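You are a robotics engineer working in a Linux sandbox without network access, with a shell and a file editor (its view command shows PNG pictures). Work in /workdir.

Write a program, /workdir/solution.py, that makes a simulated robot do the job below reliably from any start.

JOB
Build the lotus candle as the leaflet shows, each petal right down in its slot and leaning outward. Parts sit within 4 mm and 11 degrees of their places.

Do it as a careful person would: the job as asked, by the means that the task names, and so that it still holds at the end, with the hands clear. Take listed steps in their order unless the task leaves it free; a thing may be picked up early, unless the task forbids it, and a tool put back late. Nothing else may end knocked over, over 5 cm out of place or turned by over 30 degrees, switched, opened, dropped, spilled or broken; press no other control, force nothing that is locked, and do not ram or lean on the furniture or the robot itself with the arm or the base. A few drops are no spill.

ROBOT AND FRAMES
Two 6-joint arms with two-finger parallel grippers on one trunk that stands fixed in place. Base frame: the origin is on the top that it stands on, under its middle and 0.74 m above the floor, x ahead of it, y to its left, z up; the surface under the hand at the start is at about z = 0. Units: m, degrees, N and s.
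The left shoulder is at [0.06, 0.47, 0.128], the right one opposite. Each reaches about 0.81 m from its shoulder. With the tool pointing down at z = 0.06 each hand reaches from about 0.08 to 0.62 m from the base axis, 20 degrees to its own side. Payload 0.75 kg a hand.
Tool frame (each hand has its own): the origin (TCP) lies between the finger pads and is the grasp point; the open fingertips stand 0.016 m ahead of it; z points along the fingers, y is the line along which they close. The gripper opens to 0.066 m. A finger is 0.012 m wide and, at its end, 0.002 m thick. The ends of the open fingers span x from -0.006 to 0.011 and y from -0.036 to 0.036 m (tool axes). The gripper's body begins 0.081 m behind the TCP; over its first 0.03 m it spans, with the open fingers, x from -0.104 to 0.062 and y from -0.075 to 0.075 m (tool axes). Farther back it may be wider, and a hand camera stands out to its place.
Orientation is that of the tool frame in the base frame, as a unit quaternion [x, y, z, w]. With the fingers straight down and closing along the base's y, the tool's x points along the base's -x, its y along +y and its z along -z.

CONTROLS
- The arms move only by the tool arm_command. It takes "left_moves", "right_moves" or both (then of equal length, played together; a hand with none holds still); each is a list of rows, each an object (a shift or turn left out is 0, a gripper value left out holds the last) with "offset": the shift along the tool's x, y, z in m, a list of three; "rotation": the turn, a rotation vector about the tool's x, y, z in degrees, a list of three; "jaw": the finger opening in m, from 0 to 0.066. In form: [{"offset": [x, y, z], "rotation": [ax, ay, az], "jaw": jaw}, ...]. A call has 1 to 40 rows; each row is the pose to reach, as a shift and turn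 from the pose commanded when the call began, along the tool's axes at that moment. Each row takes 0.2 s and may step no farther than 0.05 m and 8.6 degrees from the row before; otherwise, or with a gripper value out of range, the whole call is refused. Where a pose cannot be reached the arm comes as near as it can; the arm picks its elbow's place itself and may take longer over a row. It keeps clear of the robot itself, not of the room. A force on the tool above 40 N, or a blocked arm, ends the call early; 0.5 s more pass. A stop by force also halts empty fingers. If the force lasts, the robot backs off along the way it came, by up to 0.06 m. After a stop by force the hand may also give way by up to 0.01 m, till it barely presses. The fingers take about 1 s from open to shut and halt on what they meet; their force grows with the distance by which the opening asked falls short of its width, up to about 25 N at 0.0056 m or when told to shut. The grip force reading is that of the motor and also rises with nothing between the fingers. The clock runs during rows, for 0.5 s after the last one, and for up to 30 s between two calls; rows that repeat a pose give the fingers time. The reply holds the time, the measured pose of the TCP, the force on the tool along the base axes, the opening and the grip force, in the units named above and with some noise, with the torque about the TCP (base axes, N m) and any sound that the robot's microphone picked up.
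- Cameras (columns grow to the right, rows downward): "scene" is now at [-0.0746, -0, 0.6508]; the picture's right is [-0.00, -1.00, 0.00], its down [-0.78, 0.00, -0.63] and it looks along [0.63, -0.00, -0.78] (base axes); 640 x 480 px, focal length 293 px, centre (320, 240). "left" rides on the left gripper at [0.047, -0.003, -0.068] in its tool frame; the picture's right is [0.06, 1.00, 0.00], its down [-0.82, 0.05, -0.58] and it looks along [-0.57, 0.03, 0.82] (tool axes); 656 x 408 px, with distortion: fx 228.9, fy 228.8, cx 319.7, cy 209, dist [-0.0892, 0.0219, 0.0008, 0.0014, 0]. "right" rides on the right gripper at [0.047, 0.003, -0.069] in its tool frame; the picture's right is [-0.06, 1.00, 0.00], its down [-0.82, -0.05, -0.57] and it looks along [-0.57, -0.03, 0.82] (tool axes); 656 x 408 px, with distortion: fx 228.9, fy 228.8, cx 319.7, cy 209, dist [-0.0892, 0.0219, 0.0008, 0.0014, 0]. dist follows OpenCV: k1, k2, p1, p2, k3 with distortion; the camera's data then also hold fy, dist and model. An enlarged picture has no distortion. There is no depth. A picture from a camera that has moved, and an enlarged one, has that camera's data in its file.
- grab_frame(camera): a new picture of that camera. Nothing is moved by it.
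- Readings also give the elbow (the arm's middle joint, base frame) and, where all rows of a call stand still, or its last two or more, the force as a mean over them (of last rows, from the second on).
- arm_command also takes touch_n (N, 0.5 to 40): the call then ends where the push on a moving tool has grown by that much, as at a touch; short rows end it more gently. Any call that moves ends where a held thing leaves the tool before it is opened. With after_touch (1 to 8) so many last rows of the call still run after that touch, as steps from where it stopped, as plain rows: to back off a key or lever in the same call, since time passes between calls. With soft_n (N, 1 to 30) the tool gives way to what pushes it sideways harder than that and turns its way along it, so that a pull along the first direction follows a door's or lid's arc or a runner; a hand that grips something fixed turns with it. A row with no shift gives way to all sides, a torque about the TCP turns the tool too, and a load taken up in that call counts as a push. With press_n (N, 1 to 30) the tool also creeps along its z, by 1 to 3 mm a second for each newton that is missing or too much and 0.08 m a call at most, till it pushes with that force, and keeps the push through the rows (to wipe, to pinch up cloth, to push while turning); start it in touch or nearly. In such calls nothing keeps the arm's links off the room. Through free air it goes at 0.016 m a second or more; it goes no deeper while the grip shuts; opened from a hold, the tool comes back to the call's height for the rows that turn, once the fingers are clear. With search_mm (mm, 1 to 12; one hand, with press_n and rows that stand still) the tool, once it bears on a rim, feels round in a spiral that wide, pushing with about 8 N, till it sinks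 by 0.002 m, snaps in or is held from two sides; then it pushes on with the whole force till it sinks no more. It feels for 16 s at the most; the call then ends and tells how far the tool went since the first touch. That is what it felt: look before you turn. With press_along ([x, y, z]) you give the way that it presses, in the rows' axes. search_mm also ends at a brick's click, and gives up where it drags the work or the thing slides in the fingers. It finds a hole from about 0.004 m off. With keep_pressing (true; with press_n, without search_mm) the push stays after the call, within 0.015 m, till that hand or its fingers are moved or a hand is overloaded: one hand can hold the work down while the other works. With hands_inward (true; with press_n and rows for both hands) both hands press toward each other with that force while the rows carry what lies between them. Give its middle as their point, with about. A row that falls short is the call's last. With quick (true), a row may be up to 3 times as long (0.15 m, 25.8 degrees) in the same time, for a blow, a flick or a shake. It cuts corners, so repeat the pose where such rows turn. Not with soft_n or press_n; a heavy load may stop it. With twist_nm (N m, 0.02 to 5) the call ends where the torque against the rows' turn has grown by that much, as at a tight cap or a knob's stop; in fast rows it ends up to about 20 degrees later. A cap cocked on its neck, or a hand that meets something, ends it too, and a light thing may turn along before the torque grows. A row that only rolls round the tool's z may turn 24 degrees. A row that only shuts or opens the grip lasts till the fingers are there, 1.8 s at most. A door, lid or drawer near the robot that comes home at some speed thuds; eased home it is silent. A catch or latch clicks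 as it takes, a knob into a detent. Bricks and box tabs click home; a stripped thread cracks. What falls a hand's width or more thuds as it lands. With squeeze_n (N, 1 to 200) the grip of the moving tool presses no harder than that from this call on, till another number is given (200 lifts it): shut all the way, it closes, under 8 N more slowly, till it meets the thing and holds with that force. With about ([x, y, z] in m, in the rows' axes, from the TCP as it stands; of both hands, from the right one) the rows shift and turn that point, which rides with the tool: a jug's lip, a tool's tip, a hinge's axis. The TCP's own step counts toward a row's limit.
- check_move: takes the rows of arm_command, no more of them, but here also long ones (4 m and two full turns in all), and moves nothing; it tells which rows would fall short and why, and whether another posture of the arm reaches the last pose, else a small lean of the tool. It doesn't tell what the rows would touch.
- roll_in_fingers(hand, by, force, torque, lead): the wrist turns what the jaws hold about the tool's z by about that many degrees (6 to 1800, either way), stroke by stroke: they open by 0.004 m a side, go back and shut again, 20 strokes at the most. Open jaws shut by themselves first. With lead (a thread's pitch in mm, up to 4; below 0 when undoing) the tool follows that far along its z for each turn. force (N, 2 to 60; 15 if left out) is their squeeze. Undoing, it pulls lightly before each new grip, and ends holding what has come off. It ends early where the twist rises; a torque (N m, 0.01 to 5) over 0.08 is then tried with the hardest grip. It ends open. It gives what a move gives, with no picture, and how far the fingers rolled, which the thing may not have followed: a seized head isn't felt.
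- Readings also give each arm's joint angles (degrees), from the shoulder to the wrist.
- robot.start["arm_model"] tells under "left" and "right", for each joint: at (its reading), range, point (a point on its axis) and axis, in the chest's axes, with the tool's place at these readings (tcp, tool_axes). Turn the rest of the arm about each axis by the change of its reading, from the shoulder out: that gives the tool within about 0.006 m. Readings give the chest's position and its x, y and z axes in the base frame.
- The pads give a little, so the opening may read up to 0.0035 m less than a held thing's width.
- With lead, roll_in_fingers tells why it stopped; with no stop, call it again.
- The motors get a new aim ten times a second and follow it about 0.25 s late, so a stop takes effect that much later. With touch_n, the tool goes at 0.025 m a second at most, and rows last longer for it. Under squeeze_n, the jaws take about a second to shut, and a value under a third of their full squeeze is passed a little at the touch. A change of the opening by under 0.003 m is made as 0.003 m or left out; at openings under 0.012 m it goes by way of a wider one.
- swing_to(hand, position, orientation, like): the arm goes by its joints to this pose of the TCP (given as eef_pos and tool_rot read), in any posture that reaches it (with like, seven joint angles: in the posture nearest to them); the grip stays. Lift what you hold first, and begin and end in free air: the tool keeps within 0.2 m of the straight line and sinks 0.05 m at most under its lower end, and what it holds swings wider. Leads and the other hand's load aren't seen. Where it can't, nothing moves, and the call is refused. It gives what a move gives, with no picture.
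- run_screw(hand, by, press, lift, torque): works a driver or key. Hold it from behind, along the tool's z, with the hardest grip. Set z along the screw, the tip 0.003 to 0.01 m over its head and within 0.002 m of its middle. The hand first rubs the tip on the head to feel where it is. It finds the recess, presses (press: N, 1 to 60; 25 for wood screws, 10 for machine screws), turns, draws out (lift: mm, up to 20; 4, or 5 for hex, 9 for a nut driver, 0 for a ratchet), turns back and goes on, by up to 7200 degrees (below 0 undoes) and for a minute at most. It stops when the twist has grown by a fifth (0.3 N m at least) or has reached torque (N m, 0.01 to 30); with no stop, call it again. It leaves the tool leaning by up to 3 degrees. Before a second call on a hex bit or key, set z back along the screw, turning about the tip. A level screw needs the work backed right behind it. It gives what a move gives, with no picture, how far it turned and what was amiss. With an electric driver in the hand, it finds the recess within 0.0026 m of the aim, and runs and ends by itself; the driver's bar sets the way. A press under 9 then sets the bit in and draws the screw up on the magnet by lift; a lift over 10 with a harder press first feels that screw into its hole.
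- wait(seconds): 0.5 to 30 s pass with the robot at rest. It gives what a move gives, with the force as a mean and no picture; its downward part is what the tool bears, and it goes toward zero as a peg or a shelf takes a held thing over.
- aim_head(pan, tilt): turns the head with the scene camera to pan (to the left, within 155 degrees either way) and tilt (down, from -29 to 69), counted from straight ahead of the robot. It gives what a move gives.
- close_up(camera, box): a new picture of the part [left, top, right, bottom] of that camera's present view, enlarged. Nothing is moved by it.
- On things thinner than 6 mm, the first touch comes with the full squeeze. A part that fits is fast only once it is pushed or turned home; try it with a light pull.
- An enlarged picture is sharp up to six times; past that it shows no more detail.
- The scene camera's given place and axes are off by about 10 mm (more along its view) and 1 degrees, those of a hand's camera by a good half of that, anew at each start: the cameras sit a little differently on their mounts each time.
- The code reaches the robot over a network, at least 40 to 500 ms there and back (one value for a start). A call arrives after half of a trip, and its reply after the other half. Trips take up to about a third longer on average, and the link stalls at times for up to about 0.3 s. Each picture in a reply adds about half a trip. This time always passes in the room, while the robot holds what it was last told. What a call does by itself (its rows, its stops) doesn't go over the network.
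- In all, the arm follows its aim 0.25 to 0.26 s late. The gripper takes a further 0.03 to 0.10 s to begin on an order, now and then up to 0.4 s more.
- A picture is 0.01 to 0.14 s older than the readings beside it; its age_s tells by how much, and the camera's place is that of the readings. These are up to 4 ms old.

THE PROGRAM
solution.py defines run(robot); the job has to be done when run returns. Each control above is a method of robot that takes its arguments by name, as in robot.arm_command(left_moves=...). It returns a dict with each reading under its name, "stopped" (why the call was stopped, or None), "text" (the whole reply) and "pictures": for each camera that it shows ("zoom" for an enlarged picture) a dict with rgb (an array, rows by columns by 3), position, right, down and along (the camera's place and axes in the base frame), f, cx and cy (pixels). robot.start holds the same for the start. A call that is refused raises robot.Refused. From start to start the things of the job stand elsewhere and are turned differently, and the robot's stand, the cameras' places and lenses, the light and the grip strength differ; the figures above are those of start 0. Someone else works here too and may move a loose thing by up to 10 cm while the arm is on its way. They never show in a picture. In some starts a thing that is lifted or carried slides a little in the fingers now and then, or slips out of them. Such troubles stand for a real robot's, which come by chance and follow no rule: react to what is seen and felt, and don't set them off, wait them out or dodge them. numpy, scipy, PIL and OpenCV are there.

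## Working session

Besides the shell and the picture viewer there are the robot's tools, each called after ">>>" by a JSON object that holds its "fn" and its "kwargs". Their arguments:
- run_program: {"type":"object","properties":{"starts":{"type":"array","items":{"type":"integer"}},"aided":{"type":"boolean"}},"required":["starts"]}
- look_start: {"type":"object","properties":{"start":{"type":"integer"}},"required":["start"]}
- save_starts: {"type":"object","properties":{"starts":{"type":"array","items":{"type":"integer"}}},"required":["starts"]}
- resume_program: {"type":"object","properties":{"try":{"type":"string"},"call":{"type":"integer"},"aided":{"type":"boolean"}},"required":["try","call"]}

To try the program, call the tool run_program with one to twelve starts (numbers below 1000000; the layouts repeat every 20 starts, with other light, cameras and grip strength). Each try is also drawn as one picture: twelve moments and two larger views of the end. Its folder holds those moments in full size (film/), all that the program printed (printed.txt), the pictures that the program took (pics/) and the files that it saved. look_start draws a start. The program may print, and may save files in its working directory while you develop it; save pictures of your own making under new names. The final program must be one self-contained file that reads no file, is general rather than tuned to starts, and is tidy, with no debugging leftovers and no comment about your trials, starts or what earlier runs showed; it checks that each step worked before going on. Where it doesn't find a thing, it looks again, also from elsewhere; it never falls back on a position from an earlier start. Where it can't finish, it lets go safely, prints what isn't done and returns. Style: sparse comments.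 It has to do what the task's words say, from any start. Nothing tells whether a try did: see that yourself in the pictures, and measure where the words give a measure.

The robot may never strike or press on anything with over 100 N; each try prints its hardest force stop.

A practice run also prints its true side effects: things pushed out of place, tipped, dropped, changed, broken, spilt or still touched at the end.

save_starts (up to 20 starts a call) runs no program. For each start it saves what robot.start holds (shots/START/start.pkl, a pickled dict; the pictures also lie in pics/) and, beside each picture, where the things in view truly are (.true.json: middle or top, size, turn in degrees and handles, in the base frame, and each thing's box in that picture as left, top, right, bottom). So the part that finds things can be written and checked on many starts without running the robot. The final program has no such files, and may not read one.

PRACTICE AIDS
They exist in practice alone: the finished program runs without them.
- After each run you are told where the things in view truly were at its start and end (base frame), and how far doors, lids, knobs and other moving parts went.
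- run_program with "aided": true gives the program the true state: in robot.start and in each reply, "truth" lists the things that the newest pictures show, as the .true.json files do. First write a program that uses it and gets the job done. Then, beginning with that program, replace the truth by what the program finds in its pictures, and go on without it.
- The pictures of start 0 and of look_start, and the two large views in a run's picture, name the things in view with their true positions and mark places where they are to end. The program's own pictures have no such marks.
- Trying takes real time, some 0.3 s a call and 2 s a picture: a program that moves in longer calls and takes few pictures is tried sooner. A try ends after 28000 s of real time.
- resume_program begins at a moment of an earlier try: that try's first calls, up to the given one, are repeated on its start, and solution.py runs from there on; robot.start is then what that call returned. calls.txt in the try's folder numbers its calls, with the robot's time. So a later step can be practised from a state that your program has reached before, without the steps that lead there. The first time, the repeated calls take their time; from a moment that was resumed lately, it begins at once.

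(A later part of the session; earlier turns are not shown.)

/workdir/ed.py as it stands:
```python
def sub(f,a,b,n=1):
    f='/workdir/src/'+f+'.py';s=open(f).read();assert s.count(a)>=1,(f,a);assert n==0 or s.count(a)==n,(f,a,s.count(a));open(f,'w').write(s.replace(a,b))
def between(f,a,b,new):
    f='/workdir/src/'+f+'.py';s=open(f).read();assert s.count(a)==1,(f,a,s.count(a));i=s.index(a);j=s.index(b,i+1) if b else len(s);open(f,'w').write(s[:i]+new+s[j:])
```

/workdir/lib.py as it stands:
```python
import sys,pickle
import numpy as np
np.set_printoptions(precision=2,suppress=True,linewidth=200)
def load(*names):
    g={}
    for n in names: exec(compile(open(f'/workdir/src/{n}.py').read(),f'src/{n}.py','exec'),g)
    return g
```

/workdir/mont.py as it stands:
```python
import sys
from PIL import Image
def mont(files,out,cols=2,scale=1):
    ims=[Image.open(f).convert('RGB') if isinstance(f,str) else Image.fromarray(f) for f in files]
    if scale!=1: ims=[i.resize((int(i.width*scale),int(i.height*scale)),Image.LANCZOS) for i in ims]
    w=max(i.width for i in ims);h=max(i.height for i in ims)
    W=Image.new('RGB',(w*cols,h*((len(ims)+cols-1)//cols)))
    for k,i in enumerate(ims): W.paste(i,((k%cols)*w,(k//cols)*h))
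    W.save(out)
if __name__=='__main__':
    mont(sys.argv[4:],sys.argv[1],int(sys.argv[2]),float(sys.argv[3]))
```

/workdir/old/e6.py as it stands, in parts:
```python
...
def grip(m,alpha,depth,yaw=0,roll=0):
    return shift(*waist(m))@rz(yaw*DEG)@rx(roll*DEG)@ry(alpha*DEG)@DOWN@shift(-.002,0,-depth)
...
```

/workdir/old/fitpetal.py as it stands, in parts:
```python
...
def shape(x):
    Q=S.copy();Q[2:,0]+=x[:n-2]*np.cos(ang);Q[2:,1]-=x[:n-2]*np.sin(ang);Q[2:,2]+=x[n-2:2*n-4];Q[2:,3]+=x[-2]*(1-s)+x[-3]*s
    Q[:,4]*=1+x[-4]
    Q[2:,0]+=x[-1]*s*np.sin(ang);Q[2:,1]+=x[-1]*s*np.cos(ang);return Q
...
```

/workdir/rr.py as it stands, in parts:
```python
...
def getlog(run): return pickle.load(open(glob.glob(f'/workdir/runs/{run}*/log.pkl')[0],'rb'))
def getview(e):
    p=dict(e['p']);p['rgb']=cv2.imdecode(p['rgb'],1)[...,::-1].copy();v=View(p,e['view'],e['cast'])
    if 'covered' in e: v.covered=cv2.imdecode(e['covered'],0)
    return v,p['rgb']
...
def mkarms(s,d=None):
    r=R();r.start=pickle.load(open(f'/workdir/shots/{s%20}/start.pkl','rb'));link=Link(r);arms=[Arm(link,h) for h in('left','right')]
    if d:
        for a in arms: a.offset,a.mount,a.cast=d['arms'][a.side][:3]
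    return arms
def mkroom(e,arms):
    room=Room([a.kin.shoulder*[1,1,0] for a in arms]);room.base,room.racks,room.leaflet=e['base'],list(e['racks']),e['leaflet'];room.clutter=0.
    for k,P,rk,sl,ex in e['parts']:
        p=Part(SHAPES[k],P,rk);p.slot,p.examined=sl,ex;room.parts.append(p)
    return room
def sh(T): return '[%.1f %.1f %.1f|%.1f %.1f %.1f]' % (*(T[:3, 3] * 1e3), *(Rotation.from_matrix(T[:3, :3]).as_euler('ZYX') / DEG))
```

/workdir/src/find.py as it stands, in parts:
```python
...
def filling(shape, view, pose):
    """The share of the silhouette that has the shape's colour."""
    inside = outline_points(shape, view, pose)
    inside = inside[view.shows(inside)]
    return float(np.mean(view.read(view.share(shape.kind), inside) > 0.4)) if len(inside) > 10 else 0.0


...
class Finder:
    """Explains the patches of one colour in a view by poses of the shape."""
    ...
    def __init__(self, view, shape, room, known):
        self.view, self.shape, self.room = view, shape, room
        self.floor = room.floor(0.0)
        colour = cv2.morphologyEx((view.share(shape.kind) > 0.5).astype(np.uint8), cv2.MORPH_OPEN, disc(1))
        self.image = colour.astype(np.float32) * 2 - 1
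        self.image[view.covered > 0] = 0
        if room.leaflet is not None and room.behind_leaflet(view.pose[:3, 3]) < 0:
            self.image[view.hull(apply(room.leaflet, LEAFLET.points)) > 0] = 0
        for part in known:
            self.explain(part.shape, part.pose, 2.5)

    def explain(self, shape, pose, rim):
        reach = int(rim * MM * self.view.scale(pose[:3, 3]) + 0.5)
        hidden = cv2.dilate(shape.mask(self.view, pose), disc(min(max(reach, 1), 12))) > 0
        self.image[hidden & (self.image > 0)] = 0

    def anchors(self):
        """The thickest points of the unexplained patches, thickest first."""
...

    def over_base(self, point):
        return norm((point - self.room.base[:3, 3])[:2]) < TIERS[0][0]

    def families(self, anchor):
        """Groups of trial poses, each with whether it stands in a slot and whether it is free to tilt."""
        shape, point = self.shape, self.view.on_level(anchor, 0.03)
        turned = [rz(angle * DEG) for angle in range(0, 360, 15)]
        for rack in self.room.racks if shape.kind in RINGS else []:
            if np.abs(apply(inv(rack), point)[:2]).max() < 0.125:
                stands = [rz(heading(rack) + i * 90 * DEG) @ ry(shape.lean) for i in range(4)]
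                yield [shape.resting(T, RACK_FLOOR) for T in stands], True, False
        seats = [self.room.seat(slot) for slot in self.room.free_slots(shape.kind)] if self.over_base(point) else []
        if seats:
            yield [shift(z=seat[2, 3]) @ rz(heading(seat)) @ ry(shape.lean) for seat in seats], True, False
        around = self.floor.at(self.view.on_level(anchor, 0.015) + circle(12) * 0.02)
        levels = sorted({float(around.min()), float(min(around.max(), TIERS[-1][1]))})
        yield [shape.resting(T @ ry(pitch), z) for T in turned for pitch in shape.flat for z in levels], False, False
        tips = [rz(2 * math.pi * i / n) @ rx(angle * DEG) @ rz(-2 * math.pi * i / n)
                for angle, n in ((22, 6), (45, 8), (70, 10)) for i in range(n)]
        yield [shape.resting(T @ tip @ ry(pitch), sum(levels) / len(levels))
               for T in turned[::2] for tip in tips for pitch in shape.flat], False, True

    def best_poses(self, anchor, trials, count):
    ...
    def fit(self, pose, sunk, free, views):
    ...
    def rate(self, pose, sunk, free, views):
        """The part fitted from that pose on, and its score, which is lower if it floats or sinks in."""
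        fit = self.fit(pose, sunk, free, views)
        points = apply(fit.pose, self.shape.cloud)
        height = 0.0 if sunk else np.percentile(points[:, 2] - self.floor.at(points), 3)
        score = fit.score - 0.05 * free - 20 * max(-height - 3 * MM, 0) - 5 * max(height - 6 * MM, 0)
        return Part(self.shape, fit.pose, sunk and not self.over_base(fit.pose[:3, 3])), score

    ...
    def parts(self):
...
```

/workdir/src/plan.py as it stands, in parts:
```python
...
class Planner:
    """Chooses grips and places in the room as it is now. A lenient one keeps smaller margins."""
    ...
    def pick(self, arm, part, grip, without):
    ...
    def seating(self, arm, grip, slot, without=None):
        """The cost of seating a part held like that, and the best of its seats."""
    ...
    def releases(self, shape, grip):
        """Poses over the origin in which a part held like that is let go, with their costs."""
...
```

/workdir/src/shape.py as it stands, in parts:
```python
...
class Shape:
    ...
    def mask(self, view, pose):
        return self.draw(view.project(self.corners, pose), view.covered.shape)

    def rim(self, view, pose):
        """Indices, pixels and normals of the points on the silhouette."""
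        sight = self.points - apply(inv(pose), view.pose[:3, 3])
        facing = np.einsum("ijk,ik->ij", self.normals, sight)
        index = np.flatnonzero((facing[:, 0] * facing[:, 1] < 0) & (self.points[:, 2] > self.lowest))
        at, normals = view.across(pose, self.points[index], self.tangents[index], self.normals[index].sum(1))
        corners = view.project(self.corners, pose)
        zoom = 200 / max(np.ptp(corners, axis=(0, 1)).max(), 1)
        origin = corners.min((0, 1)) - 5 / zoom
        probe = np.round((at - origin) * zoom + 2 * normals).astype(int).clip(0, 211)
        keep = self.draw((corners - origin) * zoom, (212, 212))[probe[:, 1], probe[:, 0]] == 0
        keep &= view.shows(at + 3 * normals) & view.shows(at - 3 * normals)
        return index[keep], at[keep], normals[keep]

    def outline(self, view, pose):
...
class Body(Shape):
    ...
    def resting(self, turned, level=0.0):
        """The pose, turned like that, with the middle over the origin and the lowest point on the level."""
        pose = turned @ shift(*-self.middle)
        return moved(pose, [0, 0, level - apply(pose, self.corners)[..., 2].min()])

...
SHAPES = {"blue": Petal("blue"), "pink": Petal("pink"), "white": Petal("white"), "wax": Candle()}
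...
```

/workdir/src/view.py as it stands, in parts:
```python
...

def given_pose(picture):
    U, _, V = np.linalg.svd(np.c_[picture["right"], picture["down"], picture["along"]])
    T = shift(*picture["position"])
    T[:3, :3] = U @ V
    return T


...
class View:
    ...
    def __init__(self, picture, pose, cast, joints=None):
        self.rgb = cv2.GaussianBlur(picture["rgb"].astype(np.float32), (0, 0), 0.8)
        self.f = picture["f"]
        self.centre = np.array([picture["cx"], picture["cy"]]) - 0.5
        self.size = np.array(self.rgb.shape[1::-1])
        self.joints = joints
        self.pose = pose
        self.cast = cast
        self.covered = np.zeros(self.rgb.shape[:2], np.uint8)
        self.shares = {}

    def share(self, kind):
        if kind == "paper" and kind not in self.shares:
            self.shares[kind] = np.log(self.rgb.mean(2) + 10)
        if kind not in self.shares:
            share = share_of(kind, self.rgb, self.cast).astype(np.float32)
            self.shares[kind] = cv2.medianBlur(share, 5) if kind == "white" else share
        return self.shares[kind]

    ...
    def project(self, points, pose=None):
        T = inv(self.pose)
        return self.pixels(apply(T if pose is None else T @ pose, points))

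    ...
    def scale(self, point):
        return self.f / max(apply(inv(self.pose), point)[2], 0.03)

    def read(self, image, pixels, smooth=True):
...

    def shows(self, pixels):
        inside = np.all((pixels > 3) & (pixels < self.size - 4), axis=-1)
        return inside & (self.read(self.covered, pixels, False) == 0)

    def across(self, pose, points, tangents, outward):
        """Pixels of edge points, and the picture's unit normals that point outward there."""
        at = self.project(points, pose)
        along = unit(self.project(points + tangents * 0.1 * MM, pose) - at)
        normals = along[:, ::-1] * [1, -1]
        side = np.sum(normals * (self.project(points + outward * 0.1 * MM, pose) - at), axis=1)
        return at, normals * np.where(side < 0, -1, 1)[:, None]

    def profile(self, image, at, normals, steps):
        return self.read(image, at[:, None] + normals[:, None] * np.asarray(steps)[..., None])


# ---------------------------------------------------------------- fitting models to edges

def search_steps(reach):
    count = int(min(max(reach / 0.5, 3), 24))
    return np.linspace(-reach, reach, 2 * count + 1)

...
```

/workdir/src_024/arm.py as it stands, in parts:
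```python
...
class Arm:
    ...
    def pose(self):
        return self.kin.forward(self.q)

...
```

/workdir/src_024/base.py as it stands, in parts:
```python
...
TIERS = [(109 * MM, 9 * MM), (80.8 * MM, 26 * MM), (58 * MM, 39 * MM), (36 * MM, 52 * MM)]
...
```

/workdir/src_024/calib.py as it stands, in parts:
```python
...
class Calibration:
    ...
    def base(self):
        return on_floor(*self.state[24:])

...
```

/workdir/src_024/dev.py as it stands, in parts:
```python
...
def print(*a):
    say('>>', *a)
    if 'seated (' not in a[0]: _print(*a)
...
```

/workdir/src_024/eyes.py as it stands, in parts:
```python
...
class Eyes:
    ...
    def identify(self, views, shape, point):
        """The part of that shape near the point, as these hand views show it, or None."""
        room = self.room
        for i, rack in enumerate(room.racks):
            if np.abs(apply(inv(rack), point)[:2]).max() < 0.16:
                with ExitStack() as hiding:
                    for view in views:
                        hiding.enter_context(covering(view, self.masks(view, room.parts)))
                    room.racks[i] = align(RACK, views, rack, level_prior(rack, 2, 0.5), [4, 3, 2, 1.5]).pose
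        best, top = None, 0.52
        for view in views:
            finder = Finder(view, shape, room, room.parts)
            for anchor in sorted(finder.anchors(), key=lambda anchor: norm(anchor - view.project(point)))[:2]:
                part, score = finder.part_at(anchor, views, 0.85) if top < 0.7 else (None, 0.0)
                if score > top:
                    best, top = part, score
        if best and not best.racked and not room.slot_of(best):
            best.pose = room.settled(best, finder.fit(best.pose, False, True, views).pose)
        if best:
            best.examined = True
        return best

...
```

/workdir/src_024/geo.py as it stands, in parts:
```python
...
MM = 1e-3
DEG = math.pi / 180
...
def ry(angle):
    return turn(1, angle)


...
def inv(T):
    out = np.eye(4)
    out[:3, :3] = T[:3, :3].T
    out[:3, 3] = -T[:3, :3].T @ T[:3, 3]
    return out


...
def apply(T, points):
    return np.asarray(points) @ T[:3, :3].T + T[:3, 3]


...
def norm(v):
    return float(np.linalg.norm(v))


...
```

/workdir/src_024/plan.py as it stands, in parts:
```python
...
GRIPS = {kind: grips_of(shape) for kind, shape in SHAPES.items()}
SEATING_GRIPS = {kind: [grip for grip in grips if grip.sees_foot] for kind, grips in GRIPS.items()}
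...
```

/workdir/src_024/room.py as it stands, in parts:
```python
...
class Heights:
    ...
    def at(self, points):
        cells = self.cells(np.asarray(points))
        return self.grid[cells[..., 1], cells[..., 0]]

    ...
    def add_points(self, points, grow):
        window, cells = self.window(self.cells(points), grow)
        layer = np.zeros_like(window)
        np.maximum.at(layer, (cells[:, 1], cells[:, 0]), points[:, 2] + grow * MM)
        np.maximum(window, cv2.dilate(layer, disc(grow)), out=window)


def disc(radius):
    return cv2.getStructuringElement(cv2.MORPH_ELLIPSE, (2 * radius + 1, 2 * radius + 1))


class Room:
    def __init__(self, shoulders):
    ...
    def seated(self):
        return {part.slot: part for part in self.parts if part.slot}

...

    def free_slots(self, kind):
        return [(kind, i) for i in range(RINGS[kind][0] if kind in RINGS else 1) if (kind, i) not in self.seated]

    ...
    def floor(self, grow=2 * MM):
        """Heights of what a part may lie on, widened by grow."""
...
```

```bash
cd /workdir && cat > t27.py <<'E'
from rr import *
for run,s in(('023_start24',24),('023_start37',37)):
  d=getlog(run);arms=mkarms(s,d);room=mkroom(d['room'],arms)
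  room.parts=[p for p in room.parts if p.shape.kind!='wax']
  allp=list(room.parts)
  for nowhite in (False,True):
    room.parts=[p for p in allp if not(nowhite and p.shape.kind=='white')]
    out=[]
    for slot,p in sorted(room.seated.items()):
        if slot[0]=='white' or slot[1]%2: continue
        p.slot=None;p.racked=True
        res=[]
        for len_ in(False,True):
            pl=Planner(room,arms,len_)
            picks=[h for g in GRIPS[slot[0]] if g.cost<2.1 and g.width>.02 for a in arms for h in [pl.pick(a,p,g,p)] if h and list(pl.releases(p.shape,h.grip))]
            seats=[(pl.seating(a,g,slot,p)[0],round(g.pitch/DEG)) for g in SEATING_GRIPS[slot[0]] if g.cost<2.1 for a in arms]
            res.append((sorted({round(h.grip.pitch/DEG) for h in picks}),sorted({b for a,b in seats if a<99})))
        p.slot=slot;p.racked=False
        print(s,nowhite,slot,res)
E
python t27.py
```

```text
24 False ('blue', 0) [([0, 9, 10, 19, 20, 30], [9, 10]), ([0, 9, 10, 19, 20, 30], [0, 9, 10])]
24 False ('blue', 2) [([-19, -10, -9, -1, 0, 1, 9, 10, 11, 19, 20, 21, 30, 38, 40], [-10, -9, -1, 0, 1, 9, 10, 11]), ([-20, -19, -10, -9, -1, 0, 1, 9, 10, 11, 19, 20, 21, 30, 38, 40], [-19, -10, -9, -1, 0, 1, 9, 10, 11])]
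24 False ('blue', 4) [([0, 1, 9, 10, 11, 19, 20, 21, 30, 38, 40], [9, 10, 11]), ([0, 1, 9, 10, 11, 19, 20, 21, 30, 38, 40], [9, 10, 11])]
24 False ('blue', 6) [([-10, -9, -1, 0, 1, 9, 10, 11, 19, 20, 21, 30, 38, 40], [-10, -9, -1, 0, 1, 9, 10, 11]), ([-20, -19, -10, -9, -1, 0, 1, 9, 10, 11, 19, 20, 21, 30, 38, 40], [-19, -10, -9, -1, 0, 1, 9, 10, 11])]
24 False ('pink', 0) [([-1, 0, 1, 10, 20], [-1, 0, 10]), ([-10, -1, 0, 1, 10, 20], [-1, 0, 1, 10])]
24 False ('pink', 2) [([-20, -19, -11, -10, -9, -1, 0, 1, 9, 10, 19, 20], [-10, -9, -1, 0, 1, 9, 10]), ([-20, -19, -11, -10, -9, -1, 0, 1, 9, 10, 19, 20], [-20, -11, -10, -9, -1, 0, 1, 9, 10])]
24 False ('pink', 4) [([-20, -19, -10, -9, -1, 0, 1, 9, 10, 19, 20], [-10, -9, -1, 0, 1, 9, 10]), ([-20, -19, -11, -10, -9, -1, 0, 1, 9, 10, 19, 20], [-11, -10, -9, -1, 0, 1, 9, 10])]
24 True ('blue', 0) [([0, 9, 10, 19, 20, 30], [9, 10]), ([0, 9, 10, 19, 20, 30], [0, 9, 10])]
24 True ('blue', 2) [([-29, -20, -19, -10, -9, -1, 0, 1, 9, 10, 11, 19, 20, 21, 30, 38, 40], [-19, -10, -9, -1, 0, 1, 9, 10, 11]), ([-29, -20, -19, -10, -9, -1, 0, 1, 9, 10, 11, 19, 20, 21, 30, 38, 40], [-29, -19, -10, -9, -1, 0, 1, 9, 10, 11])]
24 True ('blue', 4) [([0, 1, 9, 10, 11, 19, 20, 21, 30, 38, 40], [9, 10, 11]), ([0, 1, 9, 10, 11, 19, 20, 21, 30, 38, 40], [9, 10, 11])]
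24 True ('blue', 6) [([-20, -19, -10, -9, -1, 0, 1, 9, 10, 11, 19, 20, 21, 30, 38, 40], [-19, -10, -9, -1, 0, 1, 9, 10, 11]), ([-29, -20, -19, -10, -9, -1, 0, 1, 9, 10, 11, 19, 20, 21, 30, 38, 40], [-29, -19, -10, -9, -1, 0, 1, 9, 10, 11])]
24 True ('pink', 0) [([-41, -40, -31, -30, -29, -28, -21, -20, -19, -11, -10, -9, -1, 0, 1, 10, 20], [-41, -40, -31, -30, -28, -21, -20, -19, -11, -10, -9, -1, 0, 1, 10]), ([-50, -41, -40, -38, -31, -30, -29, -28, -21, -20, -19, -11, -10, -9, -1, 0, 1, 10, 20], [-41, -40, -31, -30, -28, -21, -20, -19, -11, -10, -9, -1, 0, 1, 10])]
24 True ('pink', 2) [([-50, -41, -40, -31, -30, -28, -21, -20, -19, -11, -10, -9, -1, 0, 1, 9, 10, 19, 20], [-40, -30, -28, -20, -19, -11, -10, -9, -1, 0, 1, 9, 10]), ([-51, -50, -41, -40, -38, -31, -30, -29, -28, -21, -20, -19, -11, -10, -9, -1, 0, 1, 9, 10, 19, 20], [-41, -40, -31, -30, -28, -21, -20, -19, -11, -10, -9, -1, 0, 1, 9, 10])]
24 True ('pink', 4) [([-50, -41, -40, -31, -30, -28, -21, -20, -19, -11, -10, -9, -1, 0, 1, 9, 10, 19, 20], [-40, -30, -21, -20, -19, -10, -9, -1, 0, 1, 9, 10]), ([-51, -50, -41, -40, -31, -30, -29, -28, -21, -20, -19, -11, -10, -9, -1, 0, 1, 9, 10, 19, 20], [-50, -41, -40, -31, -30, -28, -21, -20, -19, -11, -10, -9, -1, 0, 1, 9, 10])]
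37 False ('blue', 0) [([0, 1, 9, 10, 11], [10, 11]), ([0, 1, 9, 10, 11], [0, 10, 11])]
37 False ('blue', 2) [([-19, -10, -9, -1, 0, 1, 9, 10, 11, 19, 20, 21, 30, 38, 40], [-10, -9, -1, 0, 1, 9, 10, 11]), ([-20, -19, -10, -9, -1, 0, 1, 9, 10, 11, 19, 20, 21, 30, 38, 40], [-20, -19, -10, -9, -1, 0, 1, 9, 10, 11])]
37 False ('blue', 4) [([0, 1, 9, 10, 11, 19, 20, 21, 30, 38, 40], [9, 10, 11]), ([0, 1, 9, 10, 11, 19, 20, 21, 30, 38, 40], [0, 9, 10, 11])]
37 False ('blue', 6) [([-19, -10, -9, -1, 0, 1, 9, 10, 11, 19, 20, 21, 30, 38, 40], [-10, -9, -1, 0, 1, 9, 10, 11]), ([-20, -19, -10, -9, -1, 0, 1, 9, 10, 11, 19, 20, 21, 30, 38, 40], [-19, -10, -9, -1, 0, 1, 9, 10, 11])]
37 False ('pink', 0) [([-1, 0, 1, 9, 10, 19, 20], [-1, 0, 9, 10]), ([-10, -1, 0, 1, 9, 10, 19, 20], [-1, 0, 9, 10])]
37 False ('pink', 2) [([-20, -19, -11, -10, -9, -1, 0, 1, 9, 10, 19, 20], [-11, -10, -9, -1, 0, 1, 9, 10]), ([-20, -19, -11, -10, -9, -1, 0, 1, 9, 10, 19, 20], [-20, -11, -10, -9, -1, 0, 1, 9, 10])]
37 False ('pink', 4) [([-20, -19, -11, -10, -9, -1, 0, 1, 9, 10, 19, 20], [-10, -9, -1, 0, 1, 9, 10]), ([-20, -19, -11, -10, -9, -1, 0, 1, 9, 10, 19, 20], [-11, -10, -9, -1, 0, 1, 9, 10])]
37 True ('blue', 0) [([0, 1, 9, 10, 11], [10, 11]), ([0, 1, 9, 10, 11], [0, 10, 11])]
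37 True ('blue', 2) [([-29, -20, -19, -10, -9, -1, 0, 1, 9, 10, 11, 19, 20, 21, 30, 38, 40], [-10, -9, -1, 0, 1, 9, 10, 11]), ([-38, -29, -20, -19, -10, -9, -1, 0, 1, 9, 10, 11, 19, 20, 21, 30, 38, 40], [-29, -20, -19, -10, -9, -1, 0, 1, 9, 10, 11])]
37 True ('blue', 4) [([0, 1, 9, 10, 11, 19, 20, 21, 30, 38, 40], [9, 10, 11]), ([0, 1, 9, 10, 11, 19, 20, 21, 30, 38, 40], [0, 9, 10, 11])]
37 True ('blue', 6) [([-29, -20, -19, -10, -9, -1, 0, 1, 9, 10, 11, 19, 20, 21, 30, 38, 40], [-19, -10, -9, -1, 0, 1, 9, 10, 11]), ([-29, -20, -19, -10, -9, -1, 0, 1, 9, 10, 11, 19, 20, 21, 30, 38, 40], [-29, -19, -10, -9, -1, 0, 1, 9, 10, 11])]
37 True ('pink', 0) [([-41, -40, -31, -30, -28, -21, -20, -19, -11, -10, -9, -1, 0, 1, 9, 10, 19, 20], [-41, -40, -31, -30, -28, -21, -20, -19, -11, -10, -9, -1, 0, 1, 9, 10]), ([-51, -50, -41, -40, -31, -30, -29, -28, -21, -20, -19, -11, -10, -9, -1, 0, 1, 9, 10, 19, 20], [-41, -40, -31, -30, -28, -21, -20, -19, -11, -10, -9, -1, 0, 1, 9, 10])]
37 True ('pink', 2) [([-50, -41, -40, -31, -30, -28, -21, -20, -19, -11, -10, -9, -1, 0, 1, 9, 10, 19, 20], [-41, -40, -31, -30, -28, -21, -20, -19, -11, -10, -9, -1, 0, 1, 9, 10]), ([-51, -50, -41, -40, -38, -31, -30, -29, -28, -21, -20, -19, -11, -10, -9, -1, 0, 1, 9, 10, 19, 20], [-50, -41, -40, -31, -30, -28, -21, -20, -19, -11, -10, -9, -1, 0, 1, 9, 10])]
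37 True ('pink', 4) [([-41, -31, -30, -28, -21, -20, -19, -11, -10, -9, -1, 0, 1, 9, 10, 19, 20], [-21, -20, -19, -11, -10, -9, -1, 0, 1, 9, 10]), ([-51, -50, -41, -31, -30, -29, -28, -21, -20, -19, -11, -10, -9, -1, 0, 1, 9, 10, 19, 20], [-41, -28, -21, -20, -19, -11, -10, -9, -1, 0, 1, 9, 10])]
```

```bash
cd /workdir && python - <<'E'
from ed import *
# --- occlusion by known parts
sub('view','''        self.shares = {}
''','''        self.shares = {}
        self.known = None
''')
sub('view','''    def shows(self, pixels):
        inside = np.all((pixels > 3) & (pixels < self.size - 4), axis=-1)
        return inside & (self.read(self.covered, pixels, False) == 0)
''','''    def shows(self, pixels):
        inside = np.all((pixels > 3) & (pixels < self.size - 4), axis=-1)
        return inside & (self.read(self.covered, pixels, False) == 0)

    def depth(self, points):
        return (points - self.pose[:3, 3]) @ self.pose[:3, 2]

    def learn(self, parts):
        """Notes the depth of these parts wherever they show, since they hide what lies behind."""
        self.known = np.full(self.covered.shape, 9.0, np.float32)
        for part in (part for part in parts if self.depth(part.middle) > 0.06):
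            points = apply(part.pose, part.shape.skin)
            x, y = (self.project(points) + 0.5).astype(int).clip(0, self.size - 1).T
            layer = np.full_like(self.known, 9.0)
            np.minimum.at(layer, (y, x), self.depth(points))
            layer = cv2.erode(layer, disc(int(2 * MM * self.scale(part.middle)) + 1))
            self.known = np.where(self.share(part.shape.kind) > 0.3, np.minimum(self.known, layer), self.known)

    def hides(self, pixels, depths):
        return np.zeros(len(pixels), bool) if self.known is None else self.read(self.known, pixels, False) < depths
''')
sub('view','''def given_pose(picture):''','''def disc(radius):
    return cv2.getStructuringElement(cv2.MORPH_ELLIPSE, (2 * radius + 1, 2 * radius + 1))


def given_pose(picture):''')
sub('room','''def disc(radius):
    return cv2.getStructuringElement(cv2.MORPH_ELLIPSE, (2 * radius + 1, 2 * radius + 1))


''','')
sub('view','''        return self.f / max(apply(inv(self.pose), point)[2], 0.03)''','''        return self.f / max(self.depth(point), 0.03)''')
sub('shape','''        keep &= view.shows(at + 3 * normals) & view.shows(at - 3 * normals)
''','''        keep &= view.shows(at + 3 * normals) & view.shows(at - 3 * normals)
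        keep &= ~view.hides(at - 2 * normals, view.depth(apply(pose, self.points[index])) + 3 * MM)
''')
sub('find','''    inside = inside[view.shows(inside)]
    return float(''','''    inside = inside[view.shows(inside) & ~view.hides(inside, view.depth(apply(pose, shape.middle)) + 8 * MM)]
    return float(''')
sub('find','''        for part in known:
            self.explain(part.shape, part.pose, 2.5)
''','''        for part in known:
            self.explain(part.shape, part.pose, 2.5)
        view.learn(known)
        self.image[(view.known < 9) & (self.image < 0)] = -0.2
''')
sub('find','''        self.floor = room.floor(0.0)
''','''        self.floor, self.tops = room.floor(0.0), room.floor(0.0)
        for part in known:
            self.tops.add_points(apply(part.pose, part.shape.skin), 1)
''')
sub('find','''    def over_base(self, point):
        return norm((point - self.room.base[:3, 3])[:2]) < TIERS[0][0]

''','')
sub('find','''if self.over_base(point) else []''','''if self.room.over_base(point) else []''')
sub('find','''not self.over_base(fit''','''not self.room.over_base(fit''')
sub('find','''        yield [shape.resting(T @ tip @ ry(pitch), sum(levels) / len(levels))
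               for T in turned[::2] for tip in tips for pitch in shape.flat], False, True
''','''        for level in [sum(levels) / len(levels)] + [0.03, 0.045, 0.06, 0.01] * self.room.over_base(point):
            yield [shape.resting(T @ tip @ ry(pitch), level)
                   for T in turned[::2] for tip in tips for pitch in shape.flat], False, True
''')
sub('find','''        height = 0.0 if sunk else np.percentile(points[:, 2] - self.floor.at(points), 3)
        score = fit.score - 0.05 * free - 20 * max(-height - 3 * MM, 0) - 5 * max(height - 6 * MM, 0)
''','''        over_floor, over_all = (np.percentile(points[:, 2] - h.at(points), 3) * (not sunk) for h in (self.floor, self.tops))
        score = fit.score - 0.05 * free - 20 * max(-over_floor - 3 * MM, 0) - 5 * max(over_all - 6 * MM, 0)
''')
sub('room','''    def free_slots(self, kind):''','''    def over_base(self, point, beyond=0.0):
        return norm((point - self.base[:3, 3])[:2]) < TIERS[0][0] + beyond

    def free_slots(self, kind):''')
sub('eyes','''        for view in views:
            finder = Finder(view, shape, room, room.parts)
            for anchor in sorted(finder.anchors(), key=lambda anchor: norm(anchor - view.project(point)))[:2]:
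''','''        for finder in [Finder(view, shape, room, room.parts) for view in views]:
            for anchor in sorted(finder.anchors(), key=lambda anchor: norm(anchor - finder.view.project(point)))[:2]:
''')
E
cat > t28.py <<'E'
from rr import *
d=getlog('024_start27');arms=mkarms(27,d)
for n in(178,181,272,273):
    e=d['log'][n];v,im=getview(e);room=mkroom(e['room'],arms);t=time.time()
    f=Finder(v,SHAPES['white'],room,list(room.seated.values()));r=f.parts()
    print(n,[(sh(p.pose),round(s,2)) for p,s in r],'%.1fs'%(time.time()-t))
vs=[getview(d['log'][n])[0] for n in(272,273)];ey=Eyes(arms[0].link,room);room.parts=list(room.seated.values())
o=Finder.part_at
def pa(self,*a):
    r=o(self,*a);print('  ',round(r[1],2),r[0] and sh(r[0].pose));return r
Finder.part_at=pa
t=time.time();r=ey.identify(vs,SHAPES['white'],room.base[:3,3]+[.07,0,.04]);print(r and sh(r.pose),time.time()-t)
ims=[]
for n in(178,181,272,273):
    v,im=getview(d['log'][n])
    if r: cv2.drawContours(im,cv2.findContours(r.shape.mask(v,r.pose),0,1)[0],-1,(255,255,0),1)
    ims.append(im)
mont(ims,'v/a.png',2,.9)
E
python t28.py
```

```text
178 [] 3.0s
181 [] 0.1s
272 [] 0.2s
273 [('[363.0 -23.9 37.8|-173.3 -67.5 -79.8]', np.float64(0.69))] 2.5s
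   0.79 [362.8 -23.7 38.5|-172.8 -68.6 -80.7]
[362.7 -23.7 38.6|-172.8 -68.6 -80.7] 3.359797954559326
```

View /workdir/v/a.png

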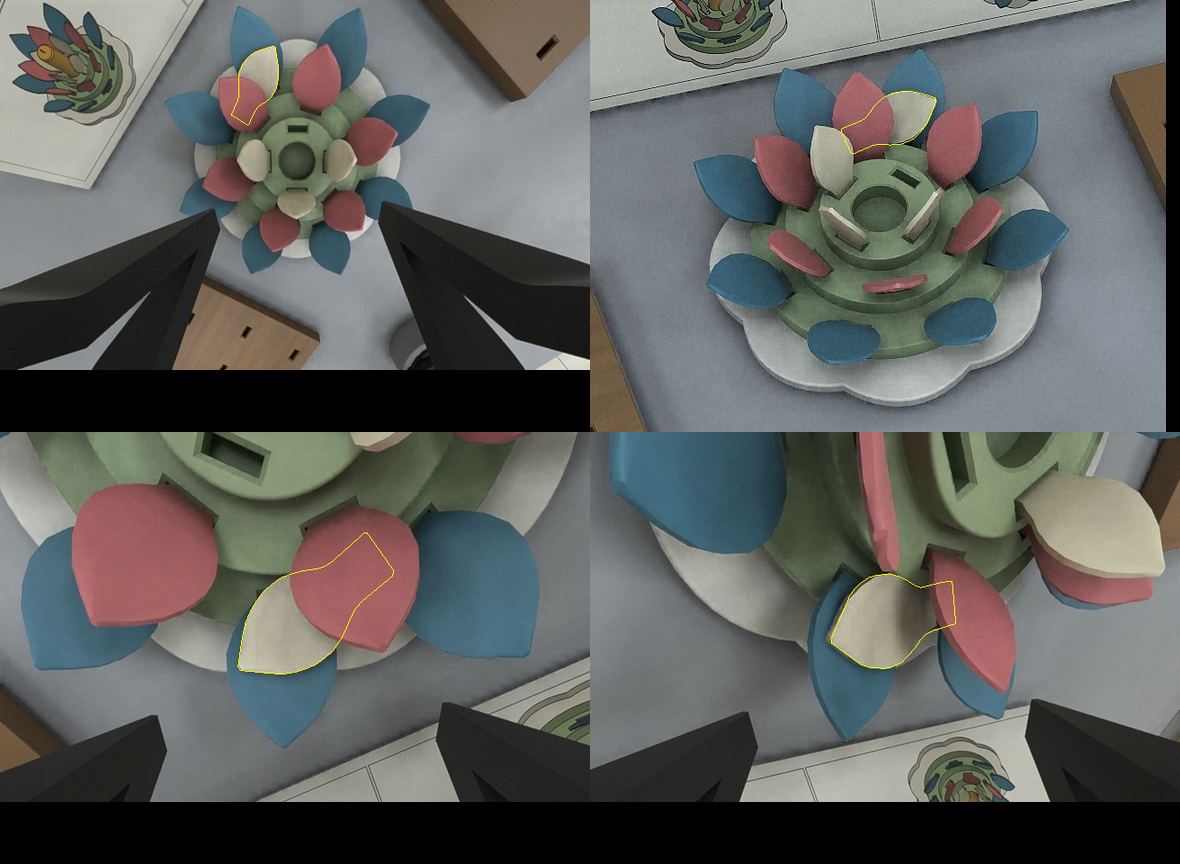

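```bash
cd /workdir && ls && wc -l src/*.py && cat build.sh
```

```text
build.sh
dv.sh
ed.py
lib.py
mont.py
old
pics
rr.py
runs
scn.py
shots
solution.py
src
src_022
src_024
st.py
start0
sum.py
sv.py
sv2.py
t10.py
t11.py
t12.py
t13.py
t14.py
t15.py
t16.py
t17.py
t18.py
t19.py
t20.py
t21.py
t22.py
t23.py
t24.py
t25.py
t26.py
t27.py
t28.py
t4.py
t5.py
t6.py
t7.py
t8.py
t9.py
v
   200 src/arm.py
   116 src/base.py
    54 src/calib.py
    93 src/dev.py
   248 src/eyes.py
   214 src/find.py
   104 src/geo.py
   513 src/job.py
    68 src/kin.py
   400 src/plan.py
   170 src/room.py
    91 src/route.py
   188 src/shape.py
   235 src/view.py
    29 src/x1.py
  2723 total
#!/bin/bash
# ./build.sh [dev [extra]]
cd /workdir/src && cat geo.py kin.py view.py base.py shape.py room.py find.py arm.py calib.py plan.py route.py eyes.py job.py ${1:+dev.py} ${2:+$2.py} > ../solution.py && cd .. && python -c "import ast;ast.parse(open('solution.py').read())" && wc -l solution.py
```

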